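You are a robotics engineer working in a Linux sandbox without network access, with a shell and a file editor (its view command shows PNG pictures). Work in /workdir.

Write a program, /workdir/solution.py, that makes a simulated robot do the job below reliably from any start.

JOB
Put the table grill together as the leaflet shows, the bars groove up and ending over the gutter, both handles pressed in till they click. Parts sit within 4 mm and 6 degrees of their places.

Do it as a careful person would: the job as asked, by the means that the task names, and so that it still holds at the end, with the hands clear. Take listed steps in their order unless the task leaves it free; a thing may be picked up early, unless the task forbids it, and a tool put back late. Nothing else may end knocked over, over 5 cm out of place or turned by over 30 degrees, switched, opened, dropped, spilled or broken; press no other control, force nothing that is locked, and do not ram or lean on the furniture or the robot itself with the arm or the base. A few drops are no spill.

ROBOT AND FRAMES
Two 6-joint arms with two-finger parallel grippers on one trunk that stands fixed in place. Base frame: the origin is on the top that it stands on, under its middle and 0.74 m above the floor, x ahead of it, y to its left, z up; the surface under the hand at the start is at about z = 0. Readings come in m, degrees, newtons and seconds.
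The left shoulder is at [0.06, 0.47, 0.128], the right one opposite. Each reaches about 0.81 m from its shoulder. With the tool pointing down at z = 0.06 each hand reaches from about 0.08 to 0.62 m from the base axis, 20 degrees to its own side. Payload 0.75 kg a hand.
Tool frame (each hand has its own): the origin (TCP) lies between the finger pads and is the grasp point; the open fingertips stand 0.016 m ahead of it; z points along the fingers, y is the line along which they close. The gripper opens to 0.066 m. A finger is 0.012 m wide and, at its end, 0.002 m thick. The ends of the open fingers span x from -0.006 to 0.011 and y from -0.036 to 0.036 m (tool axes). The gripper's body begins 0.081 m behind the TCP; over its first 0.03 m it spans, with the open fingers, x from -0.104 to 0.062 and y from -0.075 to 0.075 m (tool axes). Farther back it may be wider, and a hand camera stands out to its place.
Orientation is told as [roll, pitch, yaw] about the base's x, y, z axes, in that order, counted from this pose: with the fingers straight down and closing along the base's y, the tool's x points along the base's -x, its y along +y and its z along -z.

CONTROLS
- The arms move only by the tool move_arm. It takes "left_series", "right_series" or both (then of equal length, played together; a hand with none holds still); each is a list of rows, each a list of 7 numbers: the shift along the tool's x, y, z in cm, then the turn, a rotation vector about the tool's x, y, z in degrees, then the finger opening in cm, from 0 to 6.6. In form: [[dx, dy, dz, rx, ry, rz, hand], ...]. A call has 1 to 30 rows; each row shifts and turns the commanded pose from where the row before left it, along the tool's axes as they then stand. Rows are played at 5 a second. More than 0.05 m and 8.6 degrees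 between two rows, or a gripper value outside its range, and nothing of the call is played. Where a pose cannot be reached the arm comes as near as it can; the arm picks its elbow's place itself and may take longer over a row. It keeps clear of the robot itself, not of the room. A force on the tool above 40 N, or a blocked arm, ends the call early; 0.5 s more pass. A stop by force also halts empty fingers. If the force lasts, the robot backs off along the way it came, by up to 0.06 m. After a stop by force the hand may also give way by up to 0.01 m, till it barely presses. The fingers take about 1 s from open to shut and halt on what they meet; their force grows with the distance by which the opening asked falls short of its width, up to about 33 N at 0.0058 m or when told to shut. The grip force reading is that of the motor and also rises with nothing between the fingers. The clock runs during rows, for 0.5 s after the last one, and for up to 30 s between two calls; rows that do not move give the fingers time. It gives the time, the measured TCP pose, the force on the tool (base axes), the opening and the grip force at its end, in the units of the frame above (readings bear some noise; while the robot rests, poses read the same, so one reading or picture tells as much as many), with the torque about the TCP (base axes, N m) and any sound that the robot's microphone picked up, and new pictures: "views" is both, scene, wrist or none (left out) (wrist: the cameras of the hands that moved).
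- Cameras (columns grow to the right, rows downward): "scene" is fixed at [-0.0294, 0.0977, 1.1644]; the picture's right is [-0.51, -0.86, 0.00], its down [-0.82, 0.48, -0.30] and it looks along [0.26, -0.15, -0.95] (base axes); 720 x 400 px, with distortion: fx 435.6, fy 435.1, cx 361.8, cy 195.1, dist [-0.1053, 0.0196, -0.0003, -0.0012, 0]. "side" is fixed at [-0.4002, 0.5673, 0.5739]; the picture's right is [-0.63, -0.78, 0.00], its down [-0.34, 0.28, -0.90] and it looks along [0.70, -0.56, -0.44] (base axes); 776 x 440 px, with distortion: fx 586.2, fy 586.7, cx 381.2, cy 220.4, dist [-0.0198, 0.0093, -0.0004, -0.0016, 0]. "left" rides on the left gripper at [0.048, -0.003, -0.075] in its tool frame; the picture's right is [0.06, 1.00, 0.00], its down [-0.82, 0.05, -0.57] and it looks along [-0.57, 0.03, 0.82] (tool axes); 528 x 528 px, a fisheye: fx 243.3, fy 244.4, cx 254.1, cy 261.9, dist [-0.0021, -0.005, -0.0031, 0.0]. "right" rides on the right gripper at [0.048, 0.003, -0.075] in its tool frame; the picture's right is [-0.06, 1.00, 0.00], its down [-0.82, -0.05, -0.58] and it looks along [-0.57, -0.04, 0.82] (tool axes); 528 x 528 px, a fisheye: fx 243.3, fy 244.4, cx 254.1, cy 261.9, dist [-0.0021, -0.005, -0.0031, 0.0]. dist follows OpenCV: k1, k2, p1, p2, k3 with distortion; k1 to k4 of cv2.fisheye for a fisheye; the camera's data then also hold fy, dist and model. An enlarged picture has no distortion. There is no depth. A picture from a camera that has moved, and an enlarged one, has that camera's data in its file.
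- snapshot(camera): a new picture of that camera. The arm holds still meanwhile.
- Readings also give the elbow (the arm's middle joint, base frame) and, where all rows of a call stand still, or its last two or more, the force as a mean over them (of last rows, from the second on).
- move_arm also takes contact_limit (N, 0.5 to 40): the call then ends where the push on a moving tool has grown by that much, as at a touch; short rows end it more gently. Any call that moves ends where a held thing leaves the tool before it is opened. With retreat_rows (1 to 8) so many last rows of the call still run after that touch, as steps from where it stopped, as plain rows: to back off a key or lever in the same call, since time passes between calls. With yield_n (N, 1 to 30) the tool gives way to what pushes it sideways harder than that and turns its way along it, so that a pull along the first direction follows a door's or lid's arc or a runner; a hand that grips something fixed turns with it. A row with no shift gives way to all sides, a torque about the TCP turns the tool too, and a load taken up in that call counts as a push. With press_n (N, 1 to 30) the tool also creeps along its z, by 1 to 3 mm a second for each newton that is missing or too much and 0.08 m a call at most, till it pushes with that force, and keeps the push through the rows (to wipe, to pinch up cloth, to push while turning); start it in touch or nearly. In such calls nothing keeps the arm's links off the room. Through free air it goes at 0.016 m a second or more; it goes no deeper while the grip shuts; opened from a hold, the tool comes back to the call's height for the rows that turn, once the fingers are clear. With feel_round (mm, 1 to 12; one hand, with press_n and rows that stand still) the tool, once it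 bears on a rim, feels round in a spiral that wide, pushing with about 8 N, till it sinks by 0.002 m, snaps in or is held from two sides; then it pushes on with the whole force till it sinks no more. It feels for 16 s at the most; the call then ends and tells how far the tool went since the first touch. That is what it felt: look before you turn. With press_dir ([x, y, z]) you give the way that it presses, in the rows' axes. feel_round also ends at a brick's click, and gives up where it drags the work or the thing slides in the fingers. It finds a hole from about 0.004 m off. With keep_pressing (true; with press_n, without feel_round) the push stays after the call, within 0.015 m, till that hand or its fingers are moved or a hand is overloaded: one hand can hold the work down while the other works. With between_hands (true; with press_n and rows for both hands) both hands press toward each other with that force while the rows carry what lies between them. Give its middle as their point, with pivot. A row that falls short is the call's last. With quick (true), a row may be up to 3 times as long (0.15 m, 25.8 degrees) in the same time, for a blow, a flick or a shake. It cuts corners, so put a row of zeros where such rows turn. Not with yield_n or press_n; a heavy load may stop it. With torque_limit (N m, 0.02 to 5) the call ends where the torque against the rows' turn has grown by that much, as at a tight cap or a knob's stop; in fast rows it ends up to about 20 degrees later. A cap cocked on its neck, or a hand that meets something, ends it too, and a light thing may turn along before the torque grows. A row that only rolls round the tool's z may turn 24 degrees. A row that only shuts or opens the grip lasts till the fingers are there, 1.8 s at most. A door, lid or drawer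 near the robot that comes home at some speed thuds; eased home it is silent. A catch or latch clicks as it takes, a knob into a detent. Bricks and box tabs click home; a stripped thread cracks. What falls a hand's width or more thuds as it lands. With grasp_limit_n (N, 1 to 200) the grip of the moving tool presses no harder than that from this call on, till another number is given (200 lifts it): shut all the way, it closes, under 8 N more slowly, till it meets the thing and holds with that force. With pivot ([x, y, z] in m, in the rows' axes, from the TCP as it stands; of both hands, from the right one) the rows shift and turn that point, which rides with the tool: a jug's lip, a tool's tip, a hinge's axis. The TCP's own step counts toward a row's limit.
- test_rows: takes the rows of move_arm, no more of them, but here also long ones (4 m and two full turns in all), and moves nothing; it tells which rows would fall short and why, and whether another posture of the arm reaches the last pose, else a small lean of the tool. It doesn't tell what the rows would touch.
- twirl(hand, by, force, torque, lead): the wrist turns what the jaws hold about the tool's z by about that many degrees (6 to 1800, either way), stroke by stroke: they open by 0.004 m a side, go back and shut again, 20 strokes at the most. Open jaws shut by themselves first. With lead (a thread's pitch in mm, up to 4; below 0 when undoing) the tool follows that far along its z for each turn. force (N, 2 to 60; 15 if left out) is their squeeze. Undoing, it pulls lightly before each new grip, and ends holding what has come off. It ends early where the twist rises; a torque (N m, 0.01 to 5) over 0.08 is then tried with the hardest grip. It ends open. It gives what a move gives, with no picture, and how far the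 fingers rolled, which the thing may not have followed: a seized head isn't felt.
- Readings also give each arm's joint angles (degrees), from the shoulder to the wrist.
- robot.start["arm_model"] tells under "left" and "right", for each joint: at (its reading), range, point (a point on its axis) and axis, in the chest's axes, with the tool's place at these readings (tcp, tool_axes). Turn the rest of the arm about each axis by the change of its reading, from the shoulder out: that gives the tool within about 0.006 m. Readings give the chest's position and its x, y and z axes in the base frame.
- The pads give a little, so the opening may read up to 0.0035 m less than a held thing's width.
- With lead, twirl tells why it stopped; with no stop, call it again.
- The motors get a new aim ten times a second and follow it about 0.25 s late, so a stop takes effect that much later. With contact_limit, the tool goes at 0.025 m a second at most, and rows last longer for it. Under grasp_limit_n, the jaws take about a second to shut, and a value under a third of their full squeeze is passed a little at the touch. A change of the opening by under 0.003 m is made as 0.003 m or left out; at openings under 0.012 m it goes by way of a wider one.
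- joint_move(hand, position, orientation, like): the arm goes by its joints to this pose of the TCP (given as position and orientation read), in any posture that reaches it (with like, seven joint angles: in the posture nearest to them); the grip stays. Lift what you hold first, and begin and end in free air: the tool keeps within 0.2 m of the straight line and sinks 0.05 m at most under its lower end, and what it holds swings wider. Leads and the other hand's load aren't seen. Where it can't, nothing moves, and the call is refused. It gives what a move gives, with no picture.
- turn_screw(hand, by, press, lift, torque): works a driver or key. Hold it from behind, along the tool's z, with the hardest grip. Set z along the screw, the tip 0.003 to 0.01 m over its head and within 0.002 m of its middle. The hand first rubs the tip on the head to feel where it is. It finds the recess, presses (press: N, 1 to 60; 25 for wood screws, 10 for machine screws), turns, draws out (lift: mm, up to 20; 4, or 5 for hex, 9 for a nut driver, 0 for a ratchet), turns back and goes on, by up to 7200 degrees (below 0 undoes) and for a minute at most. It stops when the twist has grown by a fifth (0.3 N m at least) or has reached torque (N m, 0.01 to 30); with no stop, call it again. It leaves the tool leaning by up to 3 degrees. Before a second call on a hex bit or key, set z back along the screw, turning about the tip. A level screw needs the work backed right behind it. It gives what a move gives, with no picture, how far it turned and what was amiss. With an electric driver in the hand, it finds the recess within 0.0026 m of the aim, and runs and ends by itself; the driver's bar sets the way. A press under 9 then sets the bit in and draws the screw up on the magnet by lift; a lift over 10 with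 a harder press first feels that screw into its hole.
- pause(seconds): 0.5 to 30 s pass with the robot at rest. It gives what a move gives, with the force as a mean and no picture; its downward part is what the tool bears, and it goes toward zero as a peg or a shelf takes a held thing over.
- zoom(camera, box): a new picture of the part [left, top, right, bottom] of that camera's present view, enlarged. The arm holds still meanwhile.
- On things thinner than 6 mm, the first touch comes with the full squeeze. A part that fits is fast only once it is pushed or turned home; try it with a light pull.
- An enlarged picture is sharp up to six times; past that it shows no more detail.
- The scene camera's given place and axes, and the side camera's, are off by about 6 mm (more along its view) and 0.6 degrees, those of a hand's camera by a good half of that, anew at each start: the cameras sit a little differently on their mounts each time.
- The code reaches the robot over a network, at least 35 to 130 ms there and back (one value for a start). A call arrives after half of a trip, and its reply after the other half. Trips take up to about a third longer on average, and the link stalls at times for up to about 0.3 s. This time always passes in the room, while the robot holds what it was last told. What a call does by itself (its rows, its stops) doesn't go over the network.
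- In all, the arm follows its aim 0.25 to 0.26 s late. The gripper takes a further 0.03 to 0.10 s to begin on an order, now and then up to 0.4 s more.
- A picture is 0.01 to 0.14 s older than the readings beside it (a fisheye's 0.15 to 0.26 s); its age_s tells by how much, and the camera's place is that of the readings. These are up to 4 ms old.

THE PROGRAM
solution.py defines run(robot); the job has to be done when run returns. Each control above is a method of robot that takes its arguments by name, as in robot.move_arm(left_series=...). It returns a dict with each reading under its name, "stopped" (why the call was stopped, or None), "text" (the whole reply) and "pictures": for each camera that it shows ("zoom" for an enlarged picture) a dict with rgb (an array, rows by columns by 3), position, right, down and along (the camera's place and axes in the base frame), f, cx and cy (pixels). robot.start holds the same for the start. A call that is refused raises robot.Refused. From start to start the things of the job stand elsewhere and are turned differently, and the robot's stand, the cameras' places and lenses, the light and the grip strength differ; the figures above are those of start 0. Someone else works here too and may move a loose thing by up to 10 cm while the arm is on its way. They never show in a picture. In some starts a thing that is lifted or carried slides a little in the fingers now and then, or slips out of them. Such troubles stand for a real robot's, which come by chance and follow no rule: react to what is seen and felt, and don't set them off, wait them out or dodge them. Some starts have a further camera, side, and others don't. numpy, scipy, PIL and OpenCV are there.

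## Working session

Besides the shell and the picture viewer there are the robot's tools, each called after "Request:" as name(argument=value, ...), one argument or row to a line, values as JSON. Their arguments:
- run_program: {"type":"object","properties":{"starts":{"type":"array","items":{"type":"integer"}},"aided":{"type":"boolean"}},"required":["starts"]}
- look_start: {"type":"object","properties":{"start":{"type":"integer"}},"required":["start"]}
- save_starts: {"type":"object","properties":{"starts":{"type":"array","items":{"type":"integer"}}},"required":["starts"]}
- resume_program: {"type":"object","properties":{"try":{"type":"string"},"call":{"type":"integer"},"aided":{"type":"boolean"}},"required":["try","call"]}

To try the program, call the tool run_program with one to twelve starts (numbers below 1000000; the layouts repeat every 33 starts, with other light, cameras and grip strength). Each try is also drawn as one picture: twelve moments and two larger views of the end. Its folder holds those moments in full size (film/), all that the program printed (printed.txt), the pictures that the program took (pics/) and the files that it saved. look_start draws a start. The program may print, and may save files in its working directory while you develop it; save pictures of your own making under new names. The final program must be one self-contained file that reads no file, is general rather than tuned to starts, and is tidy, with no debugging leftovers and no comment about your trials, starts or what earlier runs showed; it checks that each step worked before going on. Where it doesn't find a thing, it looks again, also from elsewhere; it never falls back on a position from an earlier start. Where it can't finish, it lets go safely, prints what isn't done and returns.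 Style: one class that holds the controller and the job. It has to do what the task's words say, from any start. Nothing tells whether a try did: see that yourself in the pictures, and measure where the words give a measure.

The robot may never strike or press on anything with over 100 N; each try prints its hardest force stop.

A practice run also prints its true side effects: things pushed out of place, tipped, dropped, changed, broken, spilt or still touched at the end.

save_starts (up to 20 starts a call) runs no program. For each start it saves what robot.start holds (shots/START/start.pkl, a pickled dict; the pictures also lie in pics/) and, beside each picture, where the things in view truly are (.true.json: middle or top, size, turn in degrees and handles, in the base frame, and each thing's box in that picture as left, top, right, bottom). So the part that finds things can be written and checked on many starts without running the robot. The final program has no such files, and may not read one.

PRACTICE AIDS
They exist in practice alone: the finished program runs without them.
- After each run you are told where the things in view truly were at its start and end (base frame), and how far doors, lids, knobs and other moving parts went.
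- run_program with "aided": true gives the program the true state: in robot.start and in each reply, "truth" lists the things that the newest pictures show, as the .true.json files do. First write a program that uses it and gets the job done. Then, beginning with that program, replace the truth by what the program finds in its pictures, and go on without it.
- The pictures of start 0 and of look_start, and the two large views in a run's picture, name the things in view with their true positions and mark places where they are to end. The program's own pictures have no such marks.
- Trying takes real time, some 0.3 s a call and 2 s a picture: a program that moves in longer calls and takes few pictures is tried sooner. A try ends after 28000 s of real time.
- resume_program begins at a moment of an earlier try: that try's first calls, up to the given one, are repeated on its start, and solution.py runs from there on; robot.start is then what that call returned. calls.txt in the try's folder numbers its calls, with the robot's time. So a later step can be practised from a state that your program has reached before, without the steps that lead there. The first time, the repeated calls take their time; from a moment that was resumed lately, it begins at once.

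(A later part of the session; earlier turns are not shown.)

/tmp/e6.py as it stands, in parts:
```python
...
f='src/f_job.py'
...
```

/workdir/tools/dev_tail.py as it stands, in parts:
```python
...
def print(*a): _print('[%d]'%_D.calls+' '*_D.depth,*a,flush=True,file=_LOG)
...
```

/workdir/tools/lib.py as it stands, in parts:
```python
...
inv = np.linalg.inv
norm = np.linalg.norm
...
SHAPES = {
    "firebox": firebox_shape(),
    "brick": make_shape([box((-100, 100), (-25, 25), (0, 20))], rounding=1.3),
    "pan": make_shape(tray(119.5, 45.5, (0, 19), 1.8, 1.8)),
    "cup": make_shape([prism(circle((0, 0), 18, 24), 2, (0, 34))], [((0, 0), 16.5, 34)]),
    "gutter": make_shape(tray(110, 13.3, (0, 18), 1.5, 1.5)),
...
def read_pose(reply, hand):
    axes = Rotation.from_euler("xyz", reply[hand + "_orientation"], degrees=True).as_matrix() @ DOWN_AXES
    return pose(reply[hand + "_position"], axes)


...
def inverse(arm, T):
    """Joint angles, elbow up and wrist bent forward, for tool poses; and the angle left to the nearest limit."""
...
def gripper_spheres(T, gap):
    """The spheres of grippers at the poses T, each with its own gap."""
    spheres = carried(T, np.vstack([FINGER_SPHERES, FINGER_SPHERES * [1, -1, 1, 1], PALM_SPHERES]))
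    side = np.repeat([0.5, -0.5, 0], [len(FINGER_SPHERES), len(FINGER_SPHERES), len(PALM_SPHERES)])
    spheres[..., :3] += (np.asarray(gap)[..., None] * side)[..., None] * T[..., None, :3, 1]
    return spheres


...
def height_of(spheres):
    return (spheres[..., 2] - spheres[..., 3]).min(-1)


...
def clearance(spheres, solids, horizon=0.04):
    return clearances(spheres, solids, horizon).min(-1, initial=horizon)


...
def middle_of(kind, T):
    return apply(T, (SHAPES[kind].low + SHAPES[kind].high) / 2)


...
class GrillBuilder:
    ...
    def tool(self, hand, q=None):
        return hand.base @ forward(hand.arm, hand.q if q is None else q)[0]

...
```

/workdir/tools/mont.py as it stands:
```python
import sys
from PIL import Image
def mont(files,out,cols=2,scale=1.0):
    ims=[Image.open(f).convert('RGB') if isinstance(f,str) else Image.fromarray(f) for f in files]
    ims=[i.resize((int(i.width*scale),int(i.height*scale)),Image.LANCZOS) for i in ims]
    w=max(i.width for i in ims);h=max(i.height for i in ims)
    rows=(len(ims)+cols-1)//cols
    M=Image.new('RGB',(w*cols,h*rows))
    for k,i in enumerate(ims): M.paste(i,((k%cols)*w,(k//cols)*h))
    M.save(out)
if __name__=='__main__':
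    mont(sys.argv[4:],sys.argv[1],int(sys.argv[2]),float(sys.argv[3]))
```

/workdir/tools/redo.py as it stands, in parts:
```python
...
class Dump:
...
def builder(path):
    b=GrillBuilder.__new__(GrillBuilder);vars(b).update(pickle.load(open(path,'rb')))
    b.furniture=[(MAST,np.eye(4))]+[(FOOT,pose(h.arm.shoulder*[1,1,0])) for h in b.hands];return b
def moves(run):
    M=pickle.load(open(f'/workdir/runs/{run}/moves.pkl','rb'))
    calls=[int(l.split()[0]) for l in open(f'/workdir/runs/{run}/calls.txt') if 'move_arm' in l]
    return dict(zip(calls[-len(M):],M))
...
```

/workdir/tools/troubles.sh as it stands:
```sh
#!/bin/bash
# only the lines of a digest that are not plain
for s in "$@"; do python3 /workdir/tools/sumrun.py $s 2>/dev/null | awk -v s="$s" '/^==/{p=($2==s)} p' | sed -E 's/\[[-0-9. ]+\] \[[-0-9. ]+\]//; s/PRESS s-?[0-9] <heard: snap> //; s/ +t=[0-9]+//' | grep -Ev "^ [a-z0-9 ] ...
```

View /tmp/h37b.jpg

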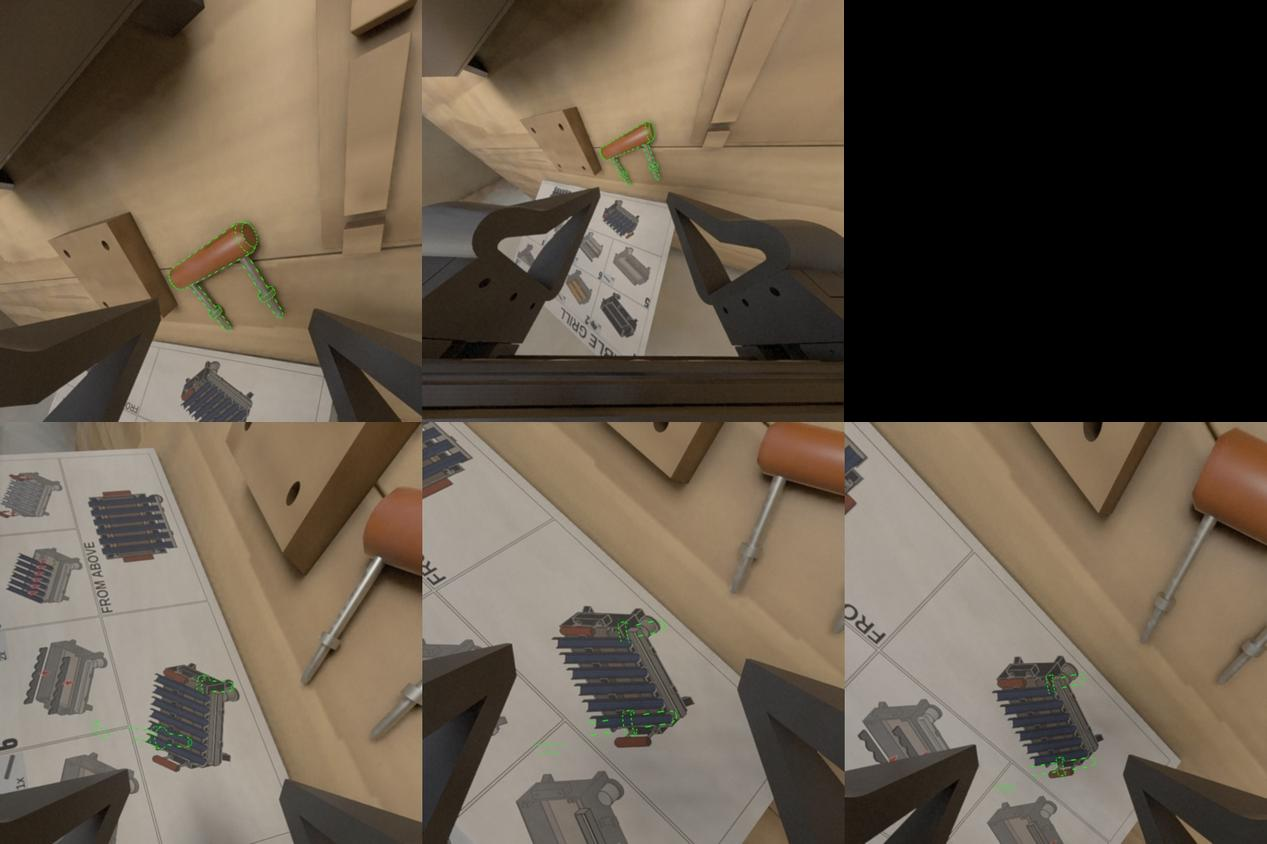

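```bash
cd /workdir && grep -h "fit refit" runs/039_*/dev.txt runs/034_*/dev.txt runs/035_*/dev.txt | sed -E 's/.*refit\/([a-z]+) n=([0-9]) sup ([0-9.]+)\/.* firm ([-0-9.]+) cnt ([0-9]+).*truth-fit (\[[^]]*\]).*/\1 \3 \4 \5 \6/' | python3 -c "
import sys,collections,re,numpy as np
d=collections.defaultdict(list);p_=collections.defaultdict(list)
for l in sys.stdin:
    p=l.split()
    try: e=np.linalg.norm([float(x) for x in re.findall(r'-?\d+\.\d*',l.split('[')[1])])
    except Exception: continue
    (d if e<12 else p_)[p[0]].append((round((float(p[2])+float(p[1]))/2,2),int(p[3]),round(float(e))))
for k,v in d.items(): print(k,len(v),'real',sorted(v)[:5],' phantom',sorted(p_[k])[::-1][:6])
"; W=170 tools/troubles.sh 039_start{2,34,35,38,40,41,42,45,46,48,51}
```

```text
brick 51 real [(0.61, 101, 2), (0.65, 130, 3), (0.65, 143, 3), (0.67, 139, 2), (0.71, 93, 5)]  phantom [(0.45, 223, 39), (0.33, 96, 61)]
pan 29 real [(0.0, 0, 4), (0.0, 0, 6), (0.61, 344, 2), (0.68, 382, 4), (0.69, 388, 4)]  phantom [(0.72, 316, 250), (0.65, 152, 253), (0.62, 222, 239), (0.49, 1, 59), (0.4, 478, 33), (0.0, 0, 29)]
cup 26 real [(0.54, 98, 2), (0.62, 80, 2), (0.65, 74, 10), (0.66, 76, 4), (0.66, 86, 5)]  phantom []
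gutter 25 real [(0.61, 262, 2), (0.62, 243, 4), (0.64, 249, 3), (0.67, 242, 8), (0.67, 258, 3)]  phantom [(0.47, 208, 665)]
rail 57 real [(0.67, 142, 3), (0.71, 190, 3), (0.73, 157, 3), (0.73, 172, 5), (0.73, 202, 3)]  phantom [(0.87, 171, 26), (0.82, 144, 26), (0.73, 108, 147), (0.7, 188, 36), (0.69, 149, 135), (0.69, 145, 40)]
bar 168 real [(0.39, 145, 7), (0.6, 242, 7), (0.6, 286, 2), (0.61, 257, 5), (0.61, 311, 3)]  phantom [(0.46, 443, 55), (0.36, 276, 19)]
handle 52 real [(0.55, 140, 7), (0.57, 162, 3), (0.58, 135, 3), (0.58, 149, 3), (0.59, 103, 7)]  phantom [(0.6, 96, 13), (0.58, 93, 31), (0.57, 48, 101), (0.51, 60, 105), (0.5, 120, 128), (0.5, 94, 96)]
== 039_start2
     !![322] the rail had to be pushed free  pick L14 HO s0
 bar 2[489] L5 < (left hand): the held thing left the tool> 
     !![432] the bar has slipped out of the fingers  pick glide _2    send STOCK (bar:0.75! bar:0.76! bar:0.76! han:0.54 han:0.53 bar:0.43 n=20) L6 s1
 bar 4[656] L11 < (left hand): the force on the tool passed its limit at 50 N > 
     !![539] stopped in row 1 (left hand): the force on the tool passed its limit at 50 N (the readings are from after the stop); the commanded L12 < (left hand): the for
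     !![552] stopped in row 1 (left hand): the force on the tool passed its limit at 50 N (the readings are from after the stop); the commanded L12 < (left hand): the for
     !![568] stopped in row 1 (left hand): the force on the tool passed its limit at 40 N (the readings are from after the stop); the commanded STOCK (bar:0.76! han:0.55 
     !![608] stopped in row 1 (left hand): the force on the tool passed its limit at 49 N (the readings are from after the stop); the commanded L17 
     !![622] the fingers land on something  reach_for L6 s-0
 bar 6[783] L11 
     !![706] the bar has slipped out of the fingers  install travel _2    send STOCK 
     strays 4s [('1.79'  ([177.8 61.2 93.7])) ('1.77'  ([177.4 52.1 100.6])) ('1.64'  ([251.9 58.5 79.1])) ('1.62'  ([288.3 60.9 117.8]))] truth [( ([171. 54. 109.]) 3)] 
 handle 1[859] L13 HO s19 s0
 handle 2[943] R14 HO 
     !![915] no place to see the firebox from  install <genexpr> go_and_look s0
 END sim 2[966] sim 2021 real 2343
== 039_start34
 grease cup[230] R18 PD L2 s-0 L2 s-0
 gutter[338] R18 PD L1 s1 L0 s0 
     !![302] the gutter does not sit right  verify L0 s-1
     !![709] the handle had to be pushed free  pick L13 HO s1
 END sim 1[794] sim 1476 real 1794
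== 039_start35
     !![88] the brick does not sit right  verify R17 s0
 grease cup[296] L2 < (left hand): the held thing left the tool> 
     !![230] the cup has slipped out of the fingers  install travel _2    send STOCK (han:0.51! cup:0.70! bar:0.48 n=20) L3 s0
 upper rail[442] L0 < (left hand): the held thing left the tool> 
     !![374] the rail has slipped out of the fingers  pick glide _2    send STOCK (han:0.52! rai:0.80! bar:0.49 n=20) L0 s0
     !![455] the rail had to be pushed free  pick L12 HO 
     !![484] the rail is not to be seen in the hand  weigh_up PD < (left hand): the held thing left the tool> 
     !![486] the rail has slipped out of the fingers  put_down travel _2    send STOCK (han:0.54! rai:0.74! blo:0.54 bar:0.49 n=20) R12 HO 
     !![532] no free way  hand_over travel route HO 
     !![542] the rail is not to be seen in the hand  weigh_up PD 
     !![545] the rail has slipped out of the fingers  put_down travel _2    send STOCK (han:0.53! rai:0.51! bar:0.48 n=20) R8 R9 HO s1
 handle 1[970] L12 HO <heard: thud,  (right hand): the held thing left the tool> 
     !![880] the handle has slipped out of the fingers  install travel _2    send STOCK (han:0.54! bar:0.48 n=20) R13 HO s1
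 END sim 2[1070] sim 2150 real 2652
== 039_start38
 bar 5[607] L20 PD R4 s-0 R11 < (right hand): the held thing left the tool> 
     !![540] the bar has slipped out of the fingers  pick glide _2    send STOCK (bar:0.67! han:0.54 han:0.54! bar:0.43 n=21) R36 s0
 handle 2[835] 
     !![738] the handle is not where it was seen  inspect STOCK (han:0.58! bar:0.43 n=20) L14 HO s0
 END sim 1[858] sim 1693 real 2059
== 039_start40
 bar 5[611] L5 <heard: thud,  (left hand): the held thing left the tool> 
     !![553] the bar has slipped out of the fingers  install travel _2    send STOCK (bar:0.74! bar:0.44 n=20) L3 s0
 END sim 1[779] sim 1534 real 1846
== 039_start41
 grease cup[225] R3 s5 s6 s5 s-0
 lower rail[354] L0 
     !![332] the rail has shifted in the fingers  install s0
 bar 6[593] L40 
     !![543] the fingers land on something  reach_for L22 HO s1
 END sim 1[756] sim 1433 real 1778
== 039_start42
     !![90] the firebox is not where it was seen  calibrate STOCK
     !![198] the brick does not sit right  verify L18 L6 s3 s3 s3 s3 s3 s9 s6 s6 s6 s6 s0
 grease cup[417] R18 PD L3 s2 L3 s0
 bar 6[826] L4 < (left hand): the held thing left the tool> 
     !![757] the bar has slipped out of the fingers  install travel _2    send STOCK (bar:0.53! han:0.56! han:0.49 bar:0.40 n=20) L4 s1
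 handle 1[970] L12 HO <heard: thud,  (right hand): the held thing left the tool> 
     !![864] the handle has slipped out of the fingers  install travel _2    send STOCK (han:0.62! han:0.53 bar:0.40 n=20) R12 HO s0
 END sim 2[1065] sim 2031 real 2478
== 039_start45
 brick 1[163] (han:0.54 bar:0.45 n=20) R4 
     !![60] the fingers land on something  reach_for R4 HO HO s2 
     !![129] the brick does not sit right  verify L16 s-0
 brick 2[233] 
     !![173] the brick is not where it was seen  inspect STOCK (han:0.56! bri:0.92! bar:0.44 han:0.54 n=21) R5 s0
 handle 1[737] L13 < (left hand): the held thing left the tool> 
     !![667] the handle has slipped out of the fingers  pick glide _2    send STOCK (han:0.54 bar:0.44 n=20) L1 s0
 handle 2[948] Linf s-2 
     !![768] the handle had to be pushed free  pick Linf s-0 
     !![792] the handle had to be pushed free  pick Linf s-0 
     !![816] the handle had to be pushed free  pick STOCK (han:0.51! han:0.54! bar:0.44 n=21) 
     !![858] the handle is not where it was seen  inspect STOCK (han:0.53! bar:0.44 n=20) L13 HO s0
 END sim 1[980] sim 1948 real 2333
== 039_start46
 END sim 1[711] sim 1356 real 1719
== 039_start48
 bar 1[367] L1 
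     !![345] the bar has shifted in the fingers  install s1
 handle 1[675] R4 s18 s18 s18 s19 s19 s0
 END sim 1[750] sim 1385 real 1754
== 039_start51
     !![54] the brick is not where it was seen  inspect STOCK
     !![427] the bar had to be pushed free  pick L12 s0
 END sim 1[783] sim 1531 real 1899
```

```bash
cd /workdir && awk -F'[][]' '$2>=525 && $2<=640' runs/039_start2/dev.txt | grep "fit\|plan_pick\|close_on left" | cut -c1-200 | sed 's/others.*//'; cat > tools/mv.py <<'E'
"""Tool pose, force and clearances per call, relative to a loose thing: mv.py RUN first last kind"""
import sys,glob;sys.path.insert(0,'/workdir/tools')
from redo import *
run,a,b,kind=sys.argv[1],int(sys.argv[2]),int(sys.argv[3]),sys.argv[4]
st=[f for f in sorted(glob.glob(f'/workdir/runs/{run}/state_*.pkl')) if int(f[-8:-4])<=a][-1]
B=builder(st);M=moves(run);D=Dump(run)
fit=[d for d in D.fits if d['kind']==kind and d['who']=='reach_for' and d['call']<=b][-1];P=fit['out']
print('thing axes z',np.round(P[2,:3],2),'origin z',P[2,3]*1000,'truth tilt',[t['tilt'] for t in fit['truth'] if norm(np.array(t['centre'])-middle_of(kind,P))<.02])
for n in range(a,b+1):
    if n not in M: continue
    kw,r,loads=M[n]
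    for h in B.hands:
        if h.name+'_series' in kw:
            q=inverse(h.arm,read_pose(r,h.name))[0]+h.offsets;T=B.tool(h,q);W=inv(P)@T
            sp=gripper_spheres(T,r[h.name+'_finger_gap']);F=np.array(r.get(h.name+'_mean force',r[h.name+'_ft_force']))
            c={t.kind:round(float(clearance(sp,[(SHAPES[t.kind],t.T)],0.1)*1000),1) for t in B.things if t.kind!=kind}
            print(n,h.name,W[:3,3]*1000,'z',np.round(T[2,2],2),'y',np.round(T[2,1],2),'F',F,'gap %.1f'%(r[h.name+'_finger_gap']*1000),'table %.1f'%(height_of(sp)*1000),'own %.1f'%(clearance(sp,[(SHAPES[kind],P)])*1000),{k:v for k,v in c.items() if v<6})
E
OMP_NUM_THREADS=1 python3 tools/mv.py 039_start2 535 540 bar;  OMP_NUM_THREADS=1 python3 tools/mv.py 039_start37 544 549 bar;  OMP_NUM_THREADS=1 python3 tools/mv.py 039_start37 1364 1368 handle; OMP_NUM_THREADS=1 python3 tools/mv.py 039_start45 56 60 brick; OMP_NUM_THREADS=1 python3 tools/mv.py 039_start41 539 543 bar
```

```text
[531]    fit refit/bar n=2 sup 0.68/0.81/0.51 firm 0.67 cnt 268 d [ 0.  0. -0.] [ 0. -0.  0.] truth-fit [-2.1  1.9 -0.2]  
[531]  plan_pick bar bar 4 left cost 10.6 at [ 0.   4.6 18.2] z [ 0.  -0.8 -0.7]
[536]    fit reach_for/bar n=1 sup 0.74/0.74 firm 0.73 cnt 118 d [ 0.4 -0.3 -0. ] [0.1 0.2 0. ] truth-fit [-2.5  2.2 -0.2]  
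[546]    fit refit/bar n=2 sup 0.63/0.61/0.64 firm 0.62 cnt 278 d [-10.5  -2.4  -6.3] [-7.6 26.6  0.5] truth-fit [-1.7  1.5  0.2]  
[546]  plan_pick bar bar 4 left cost 12.1 at [ 0.   4.6 18.2] z [ 0.  -0.8 -0.7]
[550]    fit reach_for/bar n=1 sup 0.71/0.70 firm 0.70 cnt 118 d [0.5 0.1 0. ] [-0.5  1.2 -0.2] truth-fit [-2.3  1.4  0.3]  
[561]    fit refit/bar n=2 sup 0.78/0.66/0.89 firm 0.75 cnt 221 d [-3.2 -1.6  0.8] [-0.5  1.2  1.9] truth-fit [-2.3  0.8  0.4]  
[561]  plan_pick bar bar 4 left cost 12.0 at [-20.    4.6  18.2] z [ 0.  -0.8 -0.7]
[565]    fit reach_for/bar n=1 sup 0.74/0.73 firm 0.73 cnt 117 d [-0.2 -0.5  0.4] [ 0.5 -0.1 -0. ] truth-fit [-2.1  1.3 -0. ]  
[602]    fit refit/bar n=2 sup 0.66/0.62/0.69 firm 0.65 cnt 262 d [2.1 5.9 0.9] [-0.1  0.6  0.2] truth-fit [-1.8  1.4  0.1]  
[602]  plan_pick bar bar 4 left cost 11.8 at [-20.    4.6  18.2] z [ 0.  -0.8 -0.7]
[606]    fit reach_for/bar n=1 sup 0.71/0.70 firm 0.70 cnt 115 d [ 0.3 -0.   0.2] [ 0.4 -0.3  0. ] truth-fit [-2.1  1.5 -0.1]  
[616]    fit refit/bar n=2 sup 0.62/0.54/0.71 firm 0.62 cnt 249 d [-2.8 -2.6 -1.6] [-0.5 -1.4  3. ] truth-fit [-2.   1.7  1.4]  
[616]  plan_pick bar bar 4 left cost 17.4 at [-37.3   5.4  18.9] z [-0.3 -0.7 -0.6]
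[620]    fit reach_for/bar n=1 sup 0.70/0.70 firm 0.48 cnt 98 d [ 0.5 -0.4 -0.1] [ 0.2 -0.1 -0.2] truth-fit [-2.6  2.2  1.4]  
[629]    fit refit/bar n=2 sup 0.76/0.78/0.72 firm 0.74 cnt 213 d [ 2.6  4.8 -5.8] [18.3  0.2 -0.3] truth-fit [-2.2  2.2  0.3]  
[629]  plan_pick bar bar 4 left cost 5.6 at [ 0.   0.  19.5] z [ 0. -0. -1.]
[634]    fit reach_for/bar n=1 sup 0.75/0.75 firm 0.74 cnt 155 d [0.3 0.3 0.4] [ 1.4  0.2 -0. ] truth-fit [-2.6  2.1 -0.1]  
[636]  close_on left bar gap 23.4
thing axes z [0.  0.7 0.7] origin z 0.5481405414087182 truth tilt [41]
536 left [ 0.6 23.3 36. ] z -0.99 y 0.11 F [-0.5  0.5  1.3] gap 37.0 table 24.7 own 6.8 {}
537 left [ 0.5 22.2 34.3] z -0.99 y 0.11 F [ 0.4 -0.4  0.3] gap 37.0 table 22.7 own 7.2 {}
538 left [-0.2  6.3 19.6] z -0.99 y 0.12 F [-4.2 -3.  18.9] gap 37.3 table 1.0 own 6.0 {}
539 left [ 0.1  9.6 15.6] z -0.99 y 0.1 F [-9.2 -4.9 25.3] gap 25.6 table 1.2 own -0.3 {}
540 left [ 0.   9.5 16.5] z -0.99 y 0.1 F [1.5 0.9 2.4] gap 33.5 table 1.3 own 1.5 {}
thing axes z [-0.   0.7  0.7] origin z -0.1864217507079358 truth tilt [41]
544 left [-45.9  21.8  32.4] z -0.98 y 0.12 F [0.7 0.1 0.7] gap 37.0 table 19.5 own 8.4 {}
545 left [-41.7   5.7  21.1] z -0.98 y 0.12 F [-7.5 -0.3 16.2] gap 37.4 table 0.2 own 4.2 {}
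546 left [-41.6   5.6  21.1] z -0.98 y 0.13 F [-9.3 -1.8 22.4] gap 37.6 table 0.0 own 4.3 {}
547 left [-41.8   5.7  21. ] z -0.98 y 0.13 F [-11.3  -2.2  31.6] gap 37.6 table -0.0 own 4.3 {}
548 left [-41.6   8.   19. ] z -0.98 y 0.12 F [-12.9  -1.1  32.7] gap 32.1 table 0.5 own 2.7 {}
549 left [-47.7  49.8  59.1] z -0.98 y 0.12 F [ 0.1 -0.1 -1.6] gap 32.5 table 58.2 own 35.8 {}
thing axes z [0.  1.  0.1] origin z 8.863901735637898 truth tilt [85]
1364 left [-37.4  35.2 -27.2] z -0.96 y -0.27 F [ 1.1 -0.3  1.4] gap 21.8 table 21.8 own 17.0 {}
1365 left [-37.2  31.9 -24.6] z -0.96 y -0.27 F [ 3.7 -1.8  0.6] gap 21.8 table 18.7 own 14.1 {}
1366 left [-33.8  13.2 -23.4] z -0.96 y -0.26 F [-5.2  5.   6.8] gap 22.3 table 0.1 own 6.0 {}
1367 left [-32.8  13.3 -24. ] z -0.96 y -0.26 F [-8.   7.2 12.7] gap 22.7 table 0.2 own 6.9 {}
1368 left [-42.6  58.9 -24.5] z -0.96 y -0.27 F [ 1.9 -1.4 -1.3] gap 21.8 table 45.5 own 36.4 {}
thing axes z [0. 0. 1.] origin z -1.022321793457948 truth tilt [0]
57 right [ 6.   1.5 48.5] z -0.99 y 0.0 F [-0.1  1.4  1.1] gap 66.1 table 30.6 own 11.6 {}
58 right [ 4.6  0.3 46. ] z -0.99 y 0.0 F [-0.6  0.1  1. ] gap 66.1 table 28.2 own 9.2 {}
59 right [ 4.  -0.2 36.1] z -0.99 y 0.02 F [-2.4 -5.2 19.4] gap 64.8 table 17.9 own 7.3 {}
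60 right [10.5 -0.5 74.9] z -0.99 y 0.01 F [-0.1 -1.7 -1.2] gap 66.1 table 56.9 own 37.8 {}
thing axes z [0.  0.7 0.8] origin z -2.0239607182398887 truth tilt [41]
539 left [ 6.7 42.8 51. ] z -0.85 y 0.16 F [ 1.8 -0.1 -0.8] gap 37.0 table 44.9 own 28.2 {}
541 left [24.3 20.  32.2] z -0.85 y 0.14 F [0.3 0.3 0.8] gap 37.0 table 16.2 own 7.3 {}
542 left [34.   7.4 20. ] z -0.85 y 0.14 F [ 2.8 -5.5 19. ] gap 37.2 table -1.2 own 5.0 {}
543 left [10.3 40.9 46.5] z -0.86 y 0.13 F [-0.9  0.  -0.7] gap 37.0 table 40.6 own 23.7 {}
```

```bash
cd /workdir && awk -F'[][]' '$2>=456 && $2<=600' runs/039_start35/dev.txt | grep "fit\|plan_pick\|close_on\|hand_over\|TEXT\|TROUBLE" | cut -c1-190 | sed 's/others.*//'; ls runs/039_start35/o04[7-9]* runs/039_start35/o05[2-4]*; python3 tools/mont.py /tmp/r35.jpg 1 0.75 runs/039_start35/o0484* runs/039_start35/o0542*
```

```text
[461]    fit refit/rail n=2 sup 0.85/0.83/0.85 firm 0.82 cnt 165 d [-6.7  3.9 -3.7] [ 0.  -0.9  1.6] truth-fit [-2.4  1.  -0.1]  
[461]  plan_pick rail lower rail left cost 11.9 at [-36.6  14.8  15. ] z [-0.2 -1.   0. ]
[465]    fit reach_for/rail n=1 sup 0.85/0.83 firm 0.80 cnt 65 d [-0.   0.2 -0. ] [-0.4  0.3 -0.1] truth-fit [-2.4  0.8 -0.2]  
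[471]  close_on left rail gap 29.5
[472] hand_over left 
[480]    fit anchor/firebox n=1 sup 0.63/0.62 firm 0.38 cnt 69 d [ 0.1 -0.9 -1. ] [-0.1 -0.   0. ] truth-fit [-1.8  2.9  1.6]
[484]    fit weigh/rail n=4 sup 0.42/0.35/0.31/0.53/0.51 firm 0.32 cnt 232 d [ 4.7 -6.3 -2.3] [-1.6  4.1  5.6] truth-fit [-11.4  -5.  -94.8]  
[484]  TROUBLE the rail is not to be seen in the hand  ['weigh_up']
[486]    TEXT ['stopped in row 14 (left hand): the held thing left the tool; the commanded pose is now the measured one']
[486]  TROUBLE the rail has slipped out of the fingers  ['put_down', 'travel', '_follow2', 'follow', '_play2', 'play', 'send']
[522]    fit refit/rail n=2 sup 0.82/0.81/0.80 firm 0.77 cnt 166 d [-1.   1.4 -4.6] [ 0.6 -0.3 -0.3] truth-fit [-0.7  0.4  0.5]  
[522]  plan_pick rail lower rail right cost 11.9 at [-76.  14.  15.] z [ 0. -1.  0.]
[526]    fit reach_for/rail n=1 sup 0.86/0.84 firm 0.83 cnt 69 d [ 0.1 -0.3 -0.2] [ 0.2 -0.2  0.1] truth-fit [-0.9  0.6  0.7]  
[531]  close_on right rail gap 29.5
[532] hand_over right 
[532]  TROUBLE no free way  ['hand_over', 'travel', 'route']
[533] hand_over right 
[542]    fit weigh/rail n=4 sup 0.33/0.21/0.34/0.37/0.37 firm 0.30 cnt 187 d [-1.9 -1.9  1.3] [-2.  -0.8  0.5] truth-fit [157.  -49.4  53.8]  
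[542]  TROUBLE the rail is not to be seen in the hand  ['weigh_up']
[545]  TROUBLE the rail has slipped out of the fingers  ['put_down', 'travel', '_follow2', 'follow', '_play2', 'play', 'send']
[583]    fit refit/rail n=2 sup 0.85/0.89/0.76 firm 0.79 cnt 144 d [-3.6  1.4  0. ] [-1.5 -0.1 -0.2] truth-fit [ 0.6  1.3 26. ]  
[583]  plan_pick rail lower rail right cost 8.1 at [-40.7  -0.    3.9] z [0.3 0.  0.9]
[589]    fit refit/rail n=2 sup 0.92/0.92/0.90 firm 0.82 cnt 171 d [-0. -0.  0.] [ 0. -0. -0.] truth-fit [ 1.   1.2 26.1]  
[589]  plan_pick rail lower rail right cost 8.9 at [-40.7  -0.    3.9] z [0.3 0.  0.9]
[593]    fit reach_for/rail n=1 sup 0.78/0.77 firm 0.73 cnt 72 d [ 0.4 -0.  -0.1] [-0.9 -0.1  0. ] truth-fit [ 0.6  1.4 26.2]  
[595]  close_on right rail gap 3.7
[596] hand_over right 
runs/039_start35/o0484_weigh_rail.jpg
runs/039_start35/o0522_refit_rail.jpg
runs/039_start35/o0526_reach_for_rail.jpg
runs/039_start35/o0542_weigh_rail.jpg
```

View /tmp/r35.jpg

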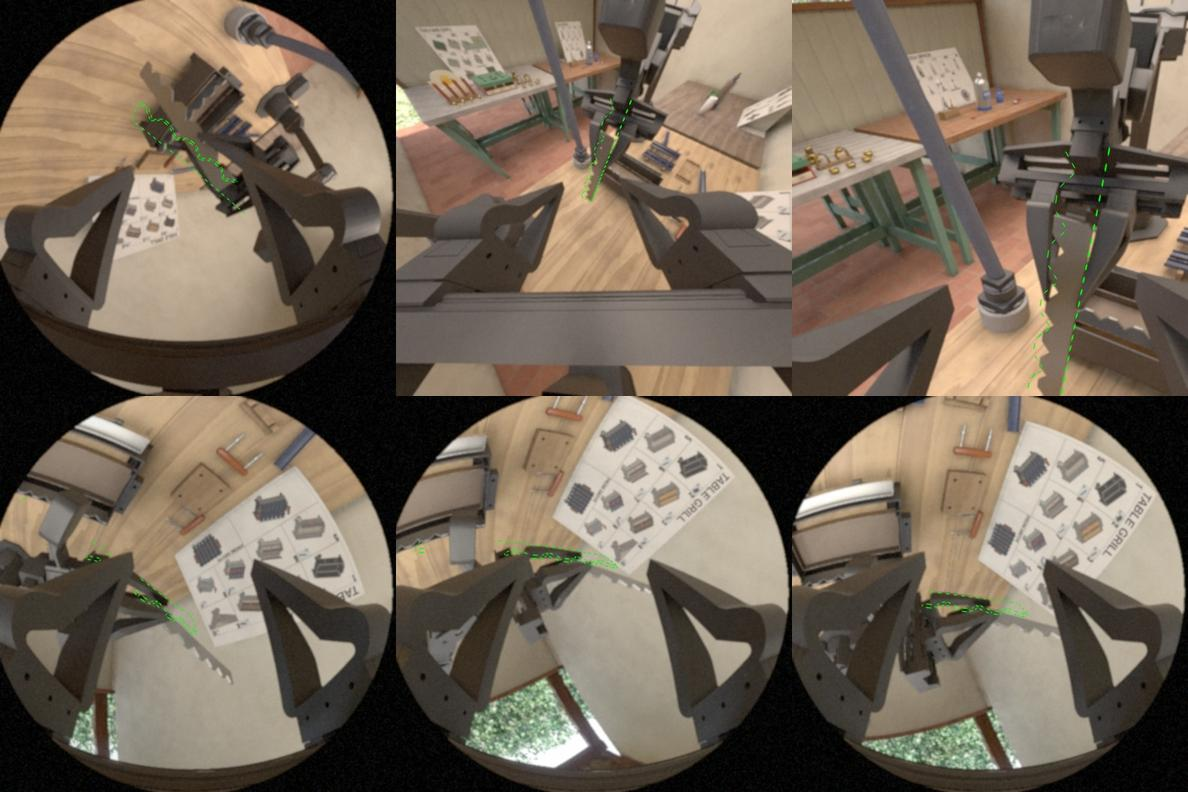

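```bash
cd /workdir && sed -n 1,200p src/d_find.py
```

```text
# ---------------------------------------------------------------- finding things

STOCK = {"pan": 1, "bar": 6, "handle": 2, "gutter": 1, "brick": 2, "cup": 1, "rail": 2, "block": 1, "rail rack": 1,
         "bar rack": 1}
# The ways a thing can lie: its turn about x and y from upright, the yaw after which its look repeats, and how much
# better it has to fit in that way than in the usual one.
RESTS = {"firebox": [(0, 0, 360, 0)], "pan": [(0, 0, 180, 0)], "block": [(0, 0, 180, 0)],
         "bar rack": [(0, 0, 180, 0)], "rail rack": [(0, 0, 180, 0)],
         "bar": [(0, 0, 180, 0), (41, 0, 360, 0.07), (90, 0, 360, 0.12), (180, 0, 180, 0.12)],
         "handle": [(85, 0, 360, 0), (62, 0, 360, 0.01), (0, 0, 180, 0.08), (110, 0, 360, 0.03), (75, 15, 360, 0.03),
                    (75, -15, 360, 0.03)],
         "gutter": [(0, 0, 180, 0), (90, 0, 360, 0.13)], "brick": [(0, 0, 180, 0), (90, 0, 180, 0.05)],
         "cup": [(0, 0, 1, 0), (90, 0, 360, 0.05)], "rail": [(0, 0, 180, 0), (90, 0, 360, 0)]}
# Colour beside the table's (logarithms of brightness, red over green, blue over green), and its spread.
WOOD = ((-0.18, 0, -0.01), (0.25, 0.04, 0.06))
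STEEL = ((-0.13, -0.17, 0.21), (0.35, 0.05, 0.06))
COLOURS = {"firebox": ((-0.53, -0.18, 0.26), (0.3, 0.05, 0.06)), "leaflet": ((0.42, -0.17, 0.24), (0.25, 0.05, 0.08)),
           "pan": ((-0.35, -0.07, 0.15), (0.25, 0.03, 0.04)), "bar": ((-0.68, -0.38, 0.6), (0.35, 0.11, 0.15)),
           "handle": ((-0.48, 0.33, -0.07), (0.3, 0.1, 0.12)), "brick": ((0.22, -0.01, -0.04), (0.12, 0.03, 0.04)),
           "rail": ((-0.33, -0.1, 0.13), (0.35, 0.07, 0.09)), "gutter": STEEL, "cup": STEEL,
           "block": WOOD, "bar rack": WOOD, "rail rack": WOOD}
FIXTURES = ("leaflet", "block", "bar rack", "rail rack")
CELL = 2.5 * MM
DIRECTIONS = 12


def tones(log):
    return np.stack([log.mean(-1), log[..., 0] - log[..., 1], log[..., 2] - log[..., 1]], -1)


def likeness(kind, colour):
    looks = np.float32([COLOURS[kind], STEEL] if kind == "rail" else [COLOURS[kind]])
    return 1 / (1 + np.min([(((colour - mean) / deviation) ** 2).sum(-1) for mean, deviation in looks], axis=0) / 4) ** 2


def rest_pose(kind, about_x, about_y):
    T = spin(y=about_y) @ spin(x=about_x)
    return shifted(T, -UP * apply(T, SHAPES[kind].corners)[:, 2].min())


def top_points(shape, T, count=24):
    """Points of the shape's surface, evenly spread as seen from above, in its own frame."""
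    corners = apply(T, shape.corners)
    low, high = corners.min(0), corners.max(0)
    feet = np.random.default_rng(0).uniform(low, high, (25 * count, 3))
    columns = feet[:, None] * [1, 1, 0] + np.arange(high[2], low[2] - MM, -0.7 * MM)[:, None] * UP
    columns = apply(inv(T), columns)
    points = []
    for column in columns:
        inside = depth_inside(shape, column) > 0
        if inside.any() and len(points) < count:
            points.append(column[inside.argmax()])
    return np.array(points)


def balanced(directions):
    """Weights that lend the few edges of a rare direction more say."""
    alike = (np.abs(directions @ directions.T) > 0.95).sum(1)
    return alike ** -0.5 / (alike ** -0.5).sum()


def top_view(views, low, high):
    """Pictures taken from one place, laid on the table with two pixels to a cell; and where they show it."""
    x, y = (np.arange(a, b, CELL / 2) for a, b in zip(low, high))
    grid = np.stack([*np.meshgrid(x, y, indexing="ij"), np.zeros((len(x), len(y)))], -1)
    image, best = np.zeros(grid.shape, np.float32), np.zeros(grid.shape[:2])
    for view in views:
        pixels = project(view, apply(inv(view.T), grid))
        shown = in_view(view, pixels, 1)
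        layer = np.log(sample(view.image, pixels))
        if (shown & (best > 0)).any():
            layer += np.median((image - layer)[shown & (best > 0)], axis=0)
        quality = shown * view.f[0] * np.clip(np.minimum(pixels, view.size - pixels).min(-1) / 10, 0, 1)
        image[quality > best] = layer[quality > best]
        best = np.maximum(best, quality)
    return image, best > 0


def edge_maps(image, shown):
    """For each direction of an edge's normal: how clearly such an edge runs through or near each cell."""
    image = cv2.GaussianBlur(image, (0, 0), 0.7)
    slopes = np.gradient(image, axis=(0, 1))
    shown = cv2.erode(shown.astype(np.uint8), np.ones((7, 7)))
    i, j = np.mgrid[-5:6, -5:6]
    maps = []
    for angle in np.arange(DIRECTIONS) * np.pi / DIRECTIONS:
        c, s = np.cos(angle), np.sin(angle)
        kernel = np.exp(-(c * i + s * j) ** 2 / 0.5 - (c * j - s * i) ** 2 / 10)
        across, along = (norm(cv2.filter2D(slopes[0] * float(a) + slopes[1] * float(b), -1, kernel / kernel.sum()), axis=2)
                         for a, b in ((c, s), (-s, c)))
        strength = np.maximum(across - 1.5 * along, 0) ** 2
        strength = cv2.dilate(strength / (strength + 0.025 ** 2), np.ones((3, 3))) * shown
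        maps.append((strength - 0.5 * cv2.blur(strength, (25, 25)))[::2, ::2])
    return np.array(maps)


def make_chart(views, low, high):
    """The table between two corners as seen from one place: its edges, and its colours beside the table's own."""
    image, shown = top_view(views, low, high)
    colour = tones(image)
    warmth = colour[..., 1] - colour[..., 2]
    colour -= np.median(colour[shown & (np.abs(warmth - np.percentile(warmth[shown], 70)) < 0.1)], axis=0)
    return Record(views=views, low=low, eye=views[0].T[:3, 3], shown=shown, colour=colour, maps=edge_maps(image, shown),
                  vacant=np.zeros(shown.shape, np.uint8))


def unchanged(chart, earlier):
    """Where a chart looks as an earlier one from the same place did."""
    change = cv2.GaussianBlur(chart.colour - earlier.colour, (0, 0), 1.5)
    change = norm(change - np.median(change[chart.shown], axis=0), axis=2)
    return cv2.erode((change < max(0.06, 5 * np.median(change[chart.shown]))).astype(np.uint8), np.ones((5, 5)))


def shadow_of(eye, points):
    """Where the eye sees points against the table."""
    return eye[:2] + (points - eye)[..., :2] * eye[2] / np.maximum(eye[2] - points[..., 2:], 0.01)


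def chart_pixels(chart, points):
    return (shadow_of(chart.eye, points) - chart.low)[..., ::-1] / (CELL / 2)


def direction_of(runs):
    """The numbers of the edge maps for lines on the table."""
    return np.rint(np.arctan2(runs[..., 0], -runs[..., 1]) * DIRECTIONS / np.pi).astype(int) % DIRECTIONS


@functools.cache
def spots_of(kind, rest):
    return top_points(SHAPES[kind], rest_pose(kind, *RESTS[kind][rest][:2]))


def guesses(chart, kind, maps, free, lift=0.0):
    """Likely poses of a thing at some height, the best first, from sliding its outline over the chart's maps."""
    shape, pad, low, eye = SHAPES[kind], 130, chart.low, chart.eye
    hue = likeness(kind, chart.colour)[::2, ::2] * free
    stack = np.pad(np.clip(np.array([*maps, hue]) * free * 150 + 75, 0, 255).astype(np.uint8),
                   ((0, 0), (pad, 2 * pad), (pad, 2 * pad)), constant_values=75)
    size = int(np.clip(0.17 * eye[2] / CELL, 24, 90))
    windows = np.lib.stride_tricks.sliding_window_view(stack, (size, size), (1, 2))
    promising = cv2.dilate(cv2.blur(hue, (4, 4)), np.ones((31, 31))) > 0.4
    found = []
    for number, (about_x, about_y, period, _) in enumerate(RESTS[kind]):
        rest = shifted(rest_pose(kind, about_x, about_y), lift * UP)
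        mid, half = apply(rest, shape.mid), shape.half @ rest[:3, :3].T
        usable = np.flatnonzero(~hidden_by(shape, apply(inv(rest), 50 * UP), shape.mid)
                                & (np.abs(half[:, 2]) < 0.8 * norm(half, axis=1)))
        weight = balanced(half[usable] / norm(half[usable], axis=1)[:, None])
        chosen = usable[np.searchsorted(np.cumsum(weight), (np.arange(110) + 0.5) / 110)]
        faces = apply(rest, spots_of(kind, number)[:16])
        yaws = np.arange(0, period, np.clip(0.25 / norm(mid[:, :2], axis=1).max(), 2, 12)) * DEG
        turns = np.swapaxes(about(2, yaws), 1, 2)
        points = np.vstack([mid[chosen], faces]) @ turns
        halves, one, other = (v[chosen] @ rest[:3, :3].T @ turns for v in (shape.half, shape.one, shape.other))
        for i, j in itertools.product(*(range(0, n, size) for n in hue.shape)):
            if not promising[i:i + size, j:j + size].any():
                continue
            sight = eye - [*(low + CELL * (np.array([i, j]) + size / 2)), 0]
            flat = shadow_of(sight, points)
            cells = np.clip(np.rint(flat / CELL).astype(int), -pad, pad) + [i + pad, j + pad]
            bins = direction_of(shadow_of(sight, points[:, :110] + halves) - flat[:, :110])
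            facing = one @ sight > 0, other @ sight > 0
            seen = np.where(shape.smooth[chosen], np.abs(one @ sight) < 0.25 * norm(sight), facing[0] | facing[1])
            scores = np.zeros((len(yaws), size, size), np.float32)
            for k, (cell, use) in enumerate(zip(cells, seen)):
                edges = windows[bins[k, use], cell[:110][use, 0], cell[:110][use, 1]].sum(0, dtype=np.uint16)
                hues = windows[-1, cell[110:, 0], cell[110:, 1]].sum(0, dtype=np.uint16)
                scores[k] = edges * np.float32(1 / max(use.sum(), 1)) + hues * np.float32(0.5 / len(faces))
            top = scores.max(0)
            for a, b in np.argwhere((top == cv2.dilate(top, np.ones((5, 5)))) & (top > 165)):
                T = pose([*(low + CELL * np.array([i + a, j + b])), 0], about(2, yaws[scores[:, a, b].argmax()]))
                found.append(Record(kind=kind, T=T @ rest, rest=number, score=(top[a, b] - 112.5) / 150))
    return sorted(found, key=lambda guess: -guess.score)


def conviction(fit):
    """How far a fit stands out from what chance edges would give."""
    return ((fit.support + fit.firmness) / 2 - 0.3) * fit.count


def slid(T):
    """Poses shifted along a part's length, which few of its edges would show."""
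    return [T @ pose([x * MM, 0, 0]) for x in range(-28, 29, 7) if x]


def fit_near(sights, kind, T, deviation):
    """Fits a part that should lie at T, or else some way along its length from there."""
    fit = fit_pose(sights, SHAPES[kind], T, spread(deviation, deviation))
    rivals = [fit_pose(sights, SHAPES[kind], start, spread(2.5, 2), 16) for start in slid(T) if fit.firmness < 0.66]
    return max([fit] + [rival for rival in rivals if rival.firmness > max(fit.firmness + 0.12, 0.55)], key=conviction)


def resting_spread(kind, T):
    """How far a guessed pose may be off."""
    if kind == "handle":
        return spread((3, 3, 3), (12, 6, 6), T[:3, :3])
    return spread((2.5, 2.5, 1), (8, 1, 1.5) if kind == "bar" else (1.5, 1, 1.5), T[:3, :3])


def find_leaflet(chart):
```

```bash
cd /workdir && sed -n '/^def alike/,$p' src/d_find.py; sed -n '/^def make_view/,/^def edge_motion/p' src/a_geom.py
```

```text
def alike(one, other, distance=0.014):
    """Whether two finds stand for the same thing at the same place."""
    return (one.kind == other.kind and norm(middle_of(one.kind, one.T) - middle_of(one.kind, other.T)) < distance
            and (one.kind == "cup" or abs(one.T[:3, 0] @ other.T[:3, 0]) > 0.95))


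def unrest(kind, poses, solids):
    """For poses of a part: by how much one of its ends floats over what should bear it, or sinks into it."""
    spheres = shape_spheres(SHAPES[kind], poses)
    front = (spheres[0, :, :3] - middle_of(kind, poses[0])) @ poses[0, :3, 0] > 0
    gaps = [np.minimum(clearance(end, solids, 0.02), height_of(end)) for end in (spheres[:, front], spheres[:, ~front])]
    return np.abs(np.array(gaps) - MM).max(0)


def leanings(kind, T, eye, solids):
    """The poses that look much like T from the eye, and in which both ends of the part bear on something."""
    middle = middle_of(kind, T)
    ray, across = (eye - middle) / (eye - middle)[2], level(T)[:3, 1]
    pitches = np.arange(-42, 43, 21 if kind in ("handle", "cup") else 6) * DEG + np.arcsin(T[2, 0])
    poses = np.array([pose(middle + ray * (height - middle[2]), turn(across * pitch)) @ pose(-middle) @ T
                      for height in np.arange(0.006, 0.15, 0.009) for pitch in pitches])
    misfit = unrest(kind, poses, solids)
    return poses[[k for k in np.argsort(misfit) if misfit[k] < 0.006]]


def strays(chart, kind, known):
    """Likely poses, the best first, of a part that may have fallen anywhere, also onto or against the known things."""
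    solids = [(SHAPES[t.kind], t.T) for t in known if t.kind != "leaflet"]
    explained = np.zeros(chart.maps.shape, np.uint8)
    for shape, T in solids:
        sight = Record(view=chart.views[0], camera=chart.views[0].T, blockers=[s for s in solids if s[1] is not T])
        mid, half = seen_pieces(sight, shape, T)
        ends = np.stack([chart_pixels(chart, mid + s * half) / 2 for s in SIDES], 1)
        for number, line in zip(direction_of((ends[:, 1] - ends[:, 0])[:, ::-1]), np.rint(ends).astype(np.int32)):
            for k in (-1, 0, 1):
                cv2.polylines(explained[(number + k) % DIRECTIONS], [line], False, 1, 2)
    maps = np.where(explained > 0, np.minimum(chart.maps, 0.25), chart.maps)
    free = uncovered(chart, [t for t in known if t.kind == "leaflet"])
    found = [g for lift in (0.01, 0.05, 0.1) for g in guesses(chart, kind, maps, free[::2, ::2], lift)]
    places, fits = [], []
    for guess in sorted(found, key=lambda g: -g.score)[:300]:
        place = Record(kind=kind, T=pose([*shadow_of(chart.eye, middle_of(kind, guess.T)), 0]) @ level(pose(axes=guess.T[:3, :3])))
        if len(places) < 14 and sum(alike(place, other, 0.02) for other in places) < 2:
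            places.append(place)
            for T in leanings(kind, guess.T, chart.eye, solids)[:6]:
                fit = judge(chart, Record(kind=kind, T=T, rest=guess.rest), known, spread(4, (12, 3, 2), T[:3, :3]))
                fit.score += guess.score
                fits.append(fit)
    best = []
    for fit in sorted(fits, key=lambda f: -f.score):
        if fit.count > 15 and not any(alike(fit, other, 0.025) for other in best + known):
            best.append(fit)
    return best
def make_view(picture):
    """A picture, slightly smoothed, with its camera's nominal pose and lens."""
    u, _, vt = np.linalg.svd(np.column_stack([picture["right"], picture["down"], picture["along"]]))
    rgb = np.asarray(picture["rgb"], np.float32)
    return Record(image=cv2.GaussianBlur(rgb + 16, (0, 0), 0.6),
                  T=pose(picture["position"], u @ vt), f=np.array([picture["f"], picture.get("fy", picture["f"])]),
                  centre=np.array([picture["cx"], picture["cy"]]), dist=picture.get("dist"),
                  fisheye=picture.get("model") == "fisheye", size=np.array(rgb.shape[1::-1]), explained=None)


def project(view, points):
    """Pixels of points given in the camera's frame."""
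    xy, z = points[..., :2], points[..., 2:]
    if view.fisheye:
        r = norm(xy, axis=-1, keepdims=True) + 1e-12
        angle = np.minimum(np.arctan2(r, z), 1.6)
        xy = xy / r * angle * np.polyval([*view.dist[::-1], 1], angle ** 2)
    else:
        xy = xy / np.maximum(z, 1e-3)
        if view.dist is not None:
            k1, k2, p1, p2, k3 = view.dist
            xy = np.clip(xy, -1.5, 1.5)
            r2 = (xy ** 2).sum(-1, keepdims=True)
            slant = np.array([p2, p1])
            xy = xy * (np.polyval([k3, k2, k1, 1], r2) + 2 * (xy @ slant)[..., None]) + slant * r2
    return xy * view.f + view.centre


def in_view(view, pixels, margin=4):
    inside = ((pixels > margin) & (pixels < view.size - 1 - margin)).all(-1)
    if view.fisheye:
        inside &= norm(pixels - view.centre, axis=-1) < view.size[0] / 2 - margin
    return inside


def sample(image, pixels):
    pixels = pixels.astype(np.float32)
    return cv2.remap(image, pixels[..., 0], pixels[..., 1], cv2.INTER_LINEAR, borderMode=cv2.BORDER_REPLICATE)


def visible_edges(view, camera, shape, T, blockers=()):
    """Indices of the shape's edge pieces that the camera sees; blockers are further (shape, pose) pairs."""
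    eye = apply(inv(T), camera[:3, 3])
    rays = eye - shape.mid
    facing = (rays * shape.one).sum(1) > 0, (rays * shape.other).sum(1) > 0
    seen = np.where(shape.smooth, facing[0] ^ facing[1], facing[0] | facing[1])
    seen &= in_view(view, project(view, apply(inv(camera) @ T, shape.mid)))
    index = np.flatnonzero(seen)
    for blocker, B in [(shape, T), *blockers]:
        into = inv(B) @ T
        ends = np.vstack([shape.mid[index] + k * shape.half[index] for k in (-0.7, 0.7)])
        hidden = hidden_by(blocker, apply(into, eye), apply(into, ends))
        index = index[~hidden.reshape(2, -1).any(0)]
    return index


def edge_motion(view, camera, mid, half, origin):
```

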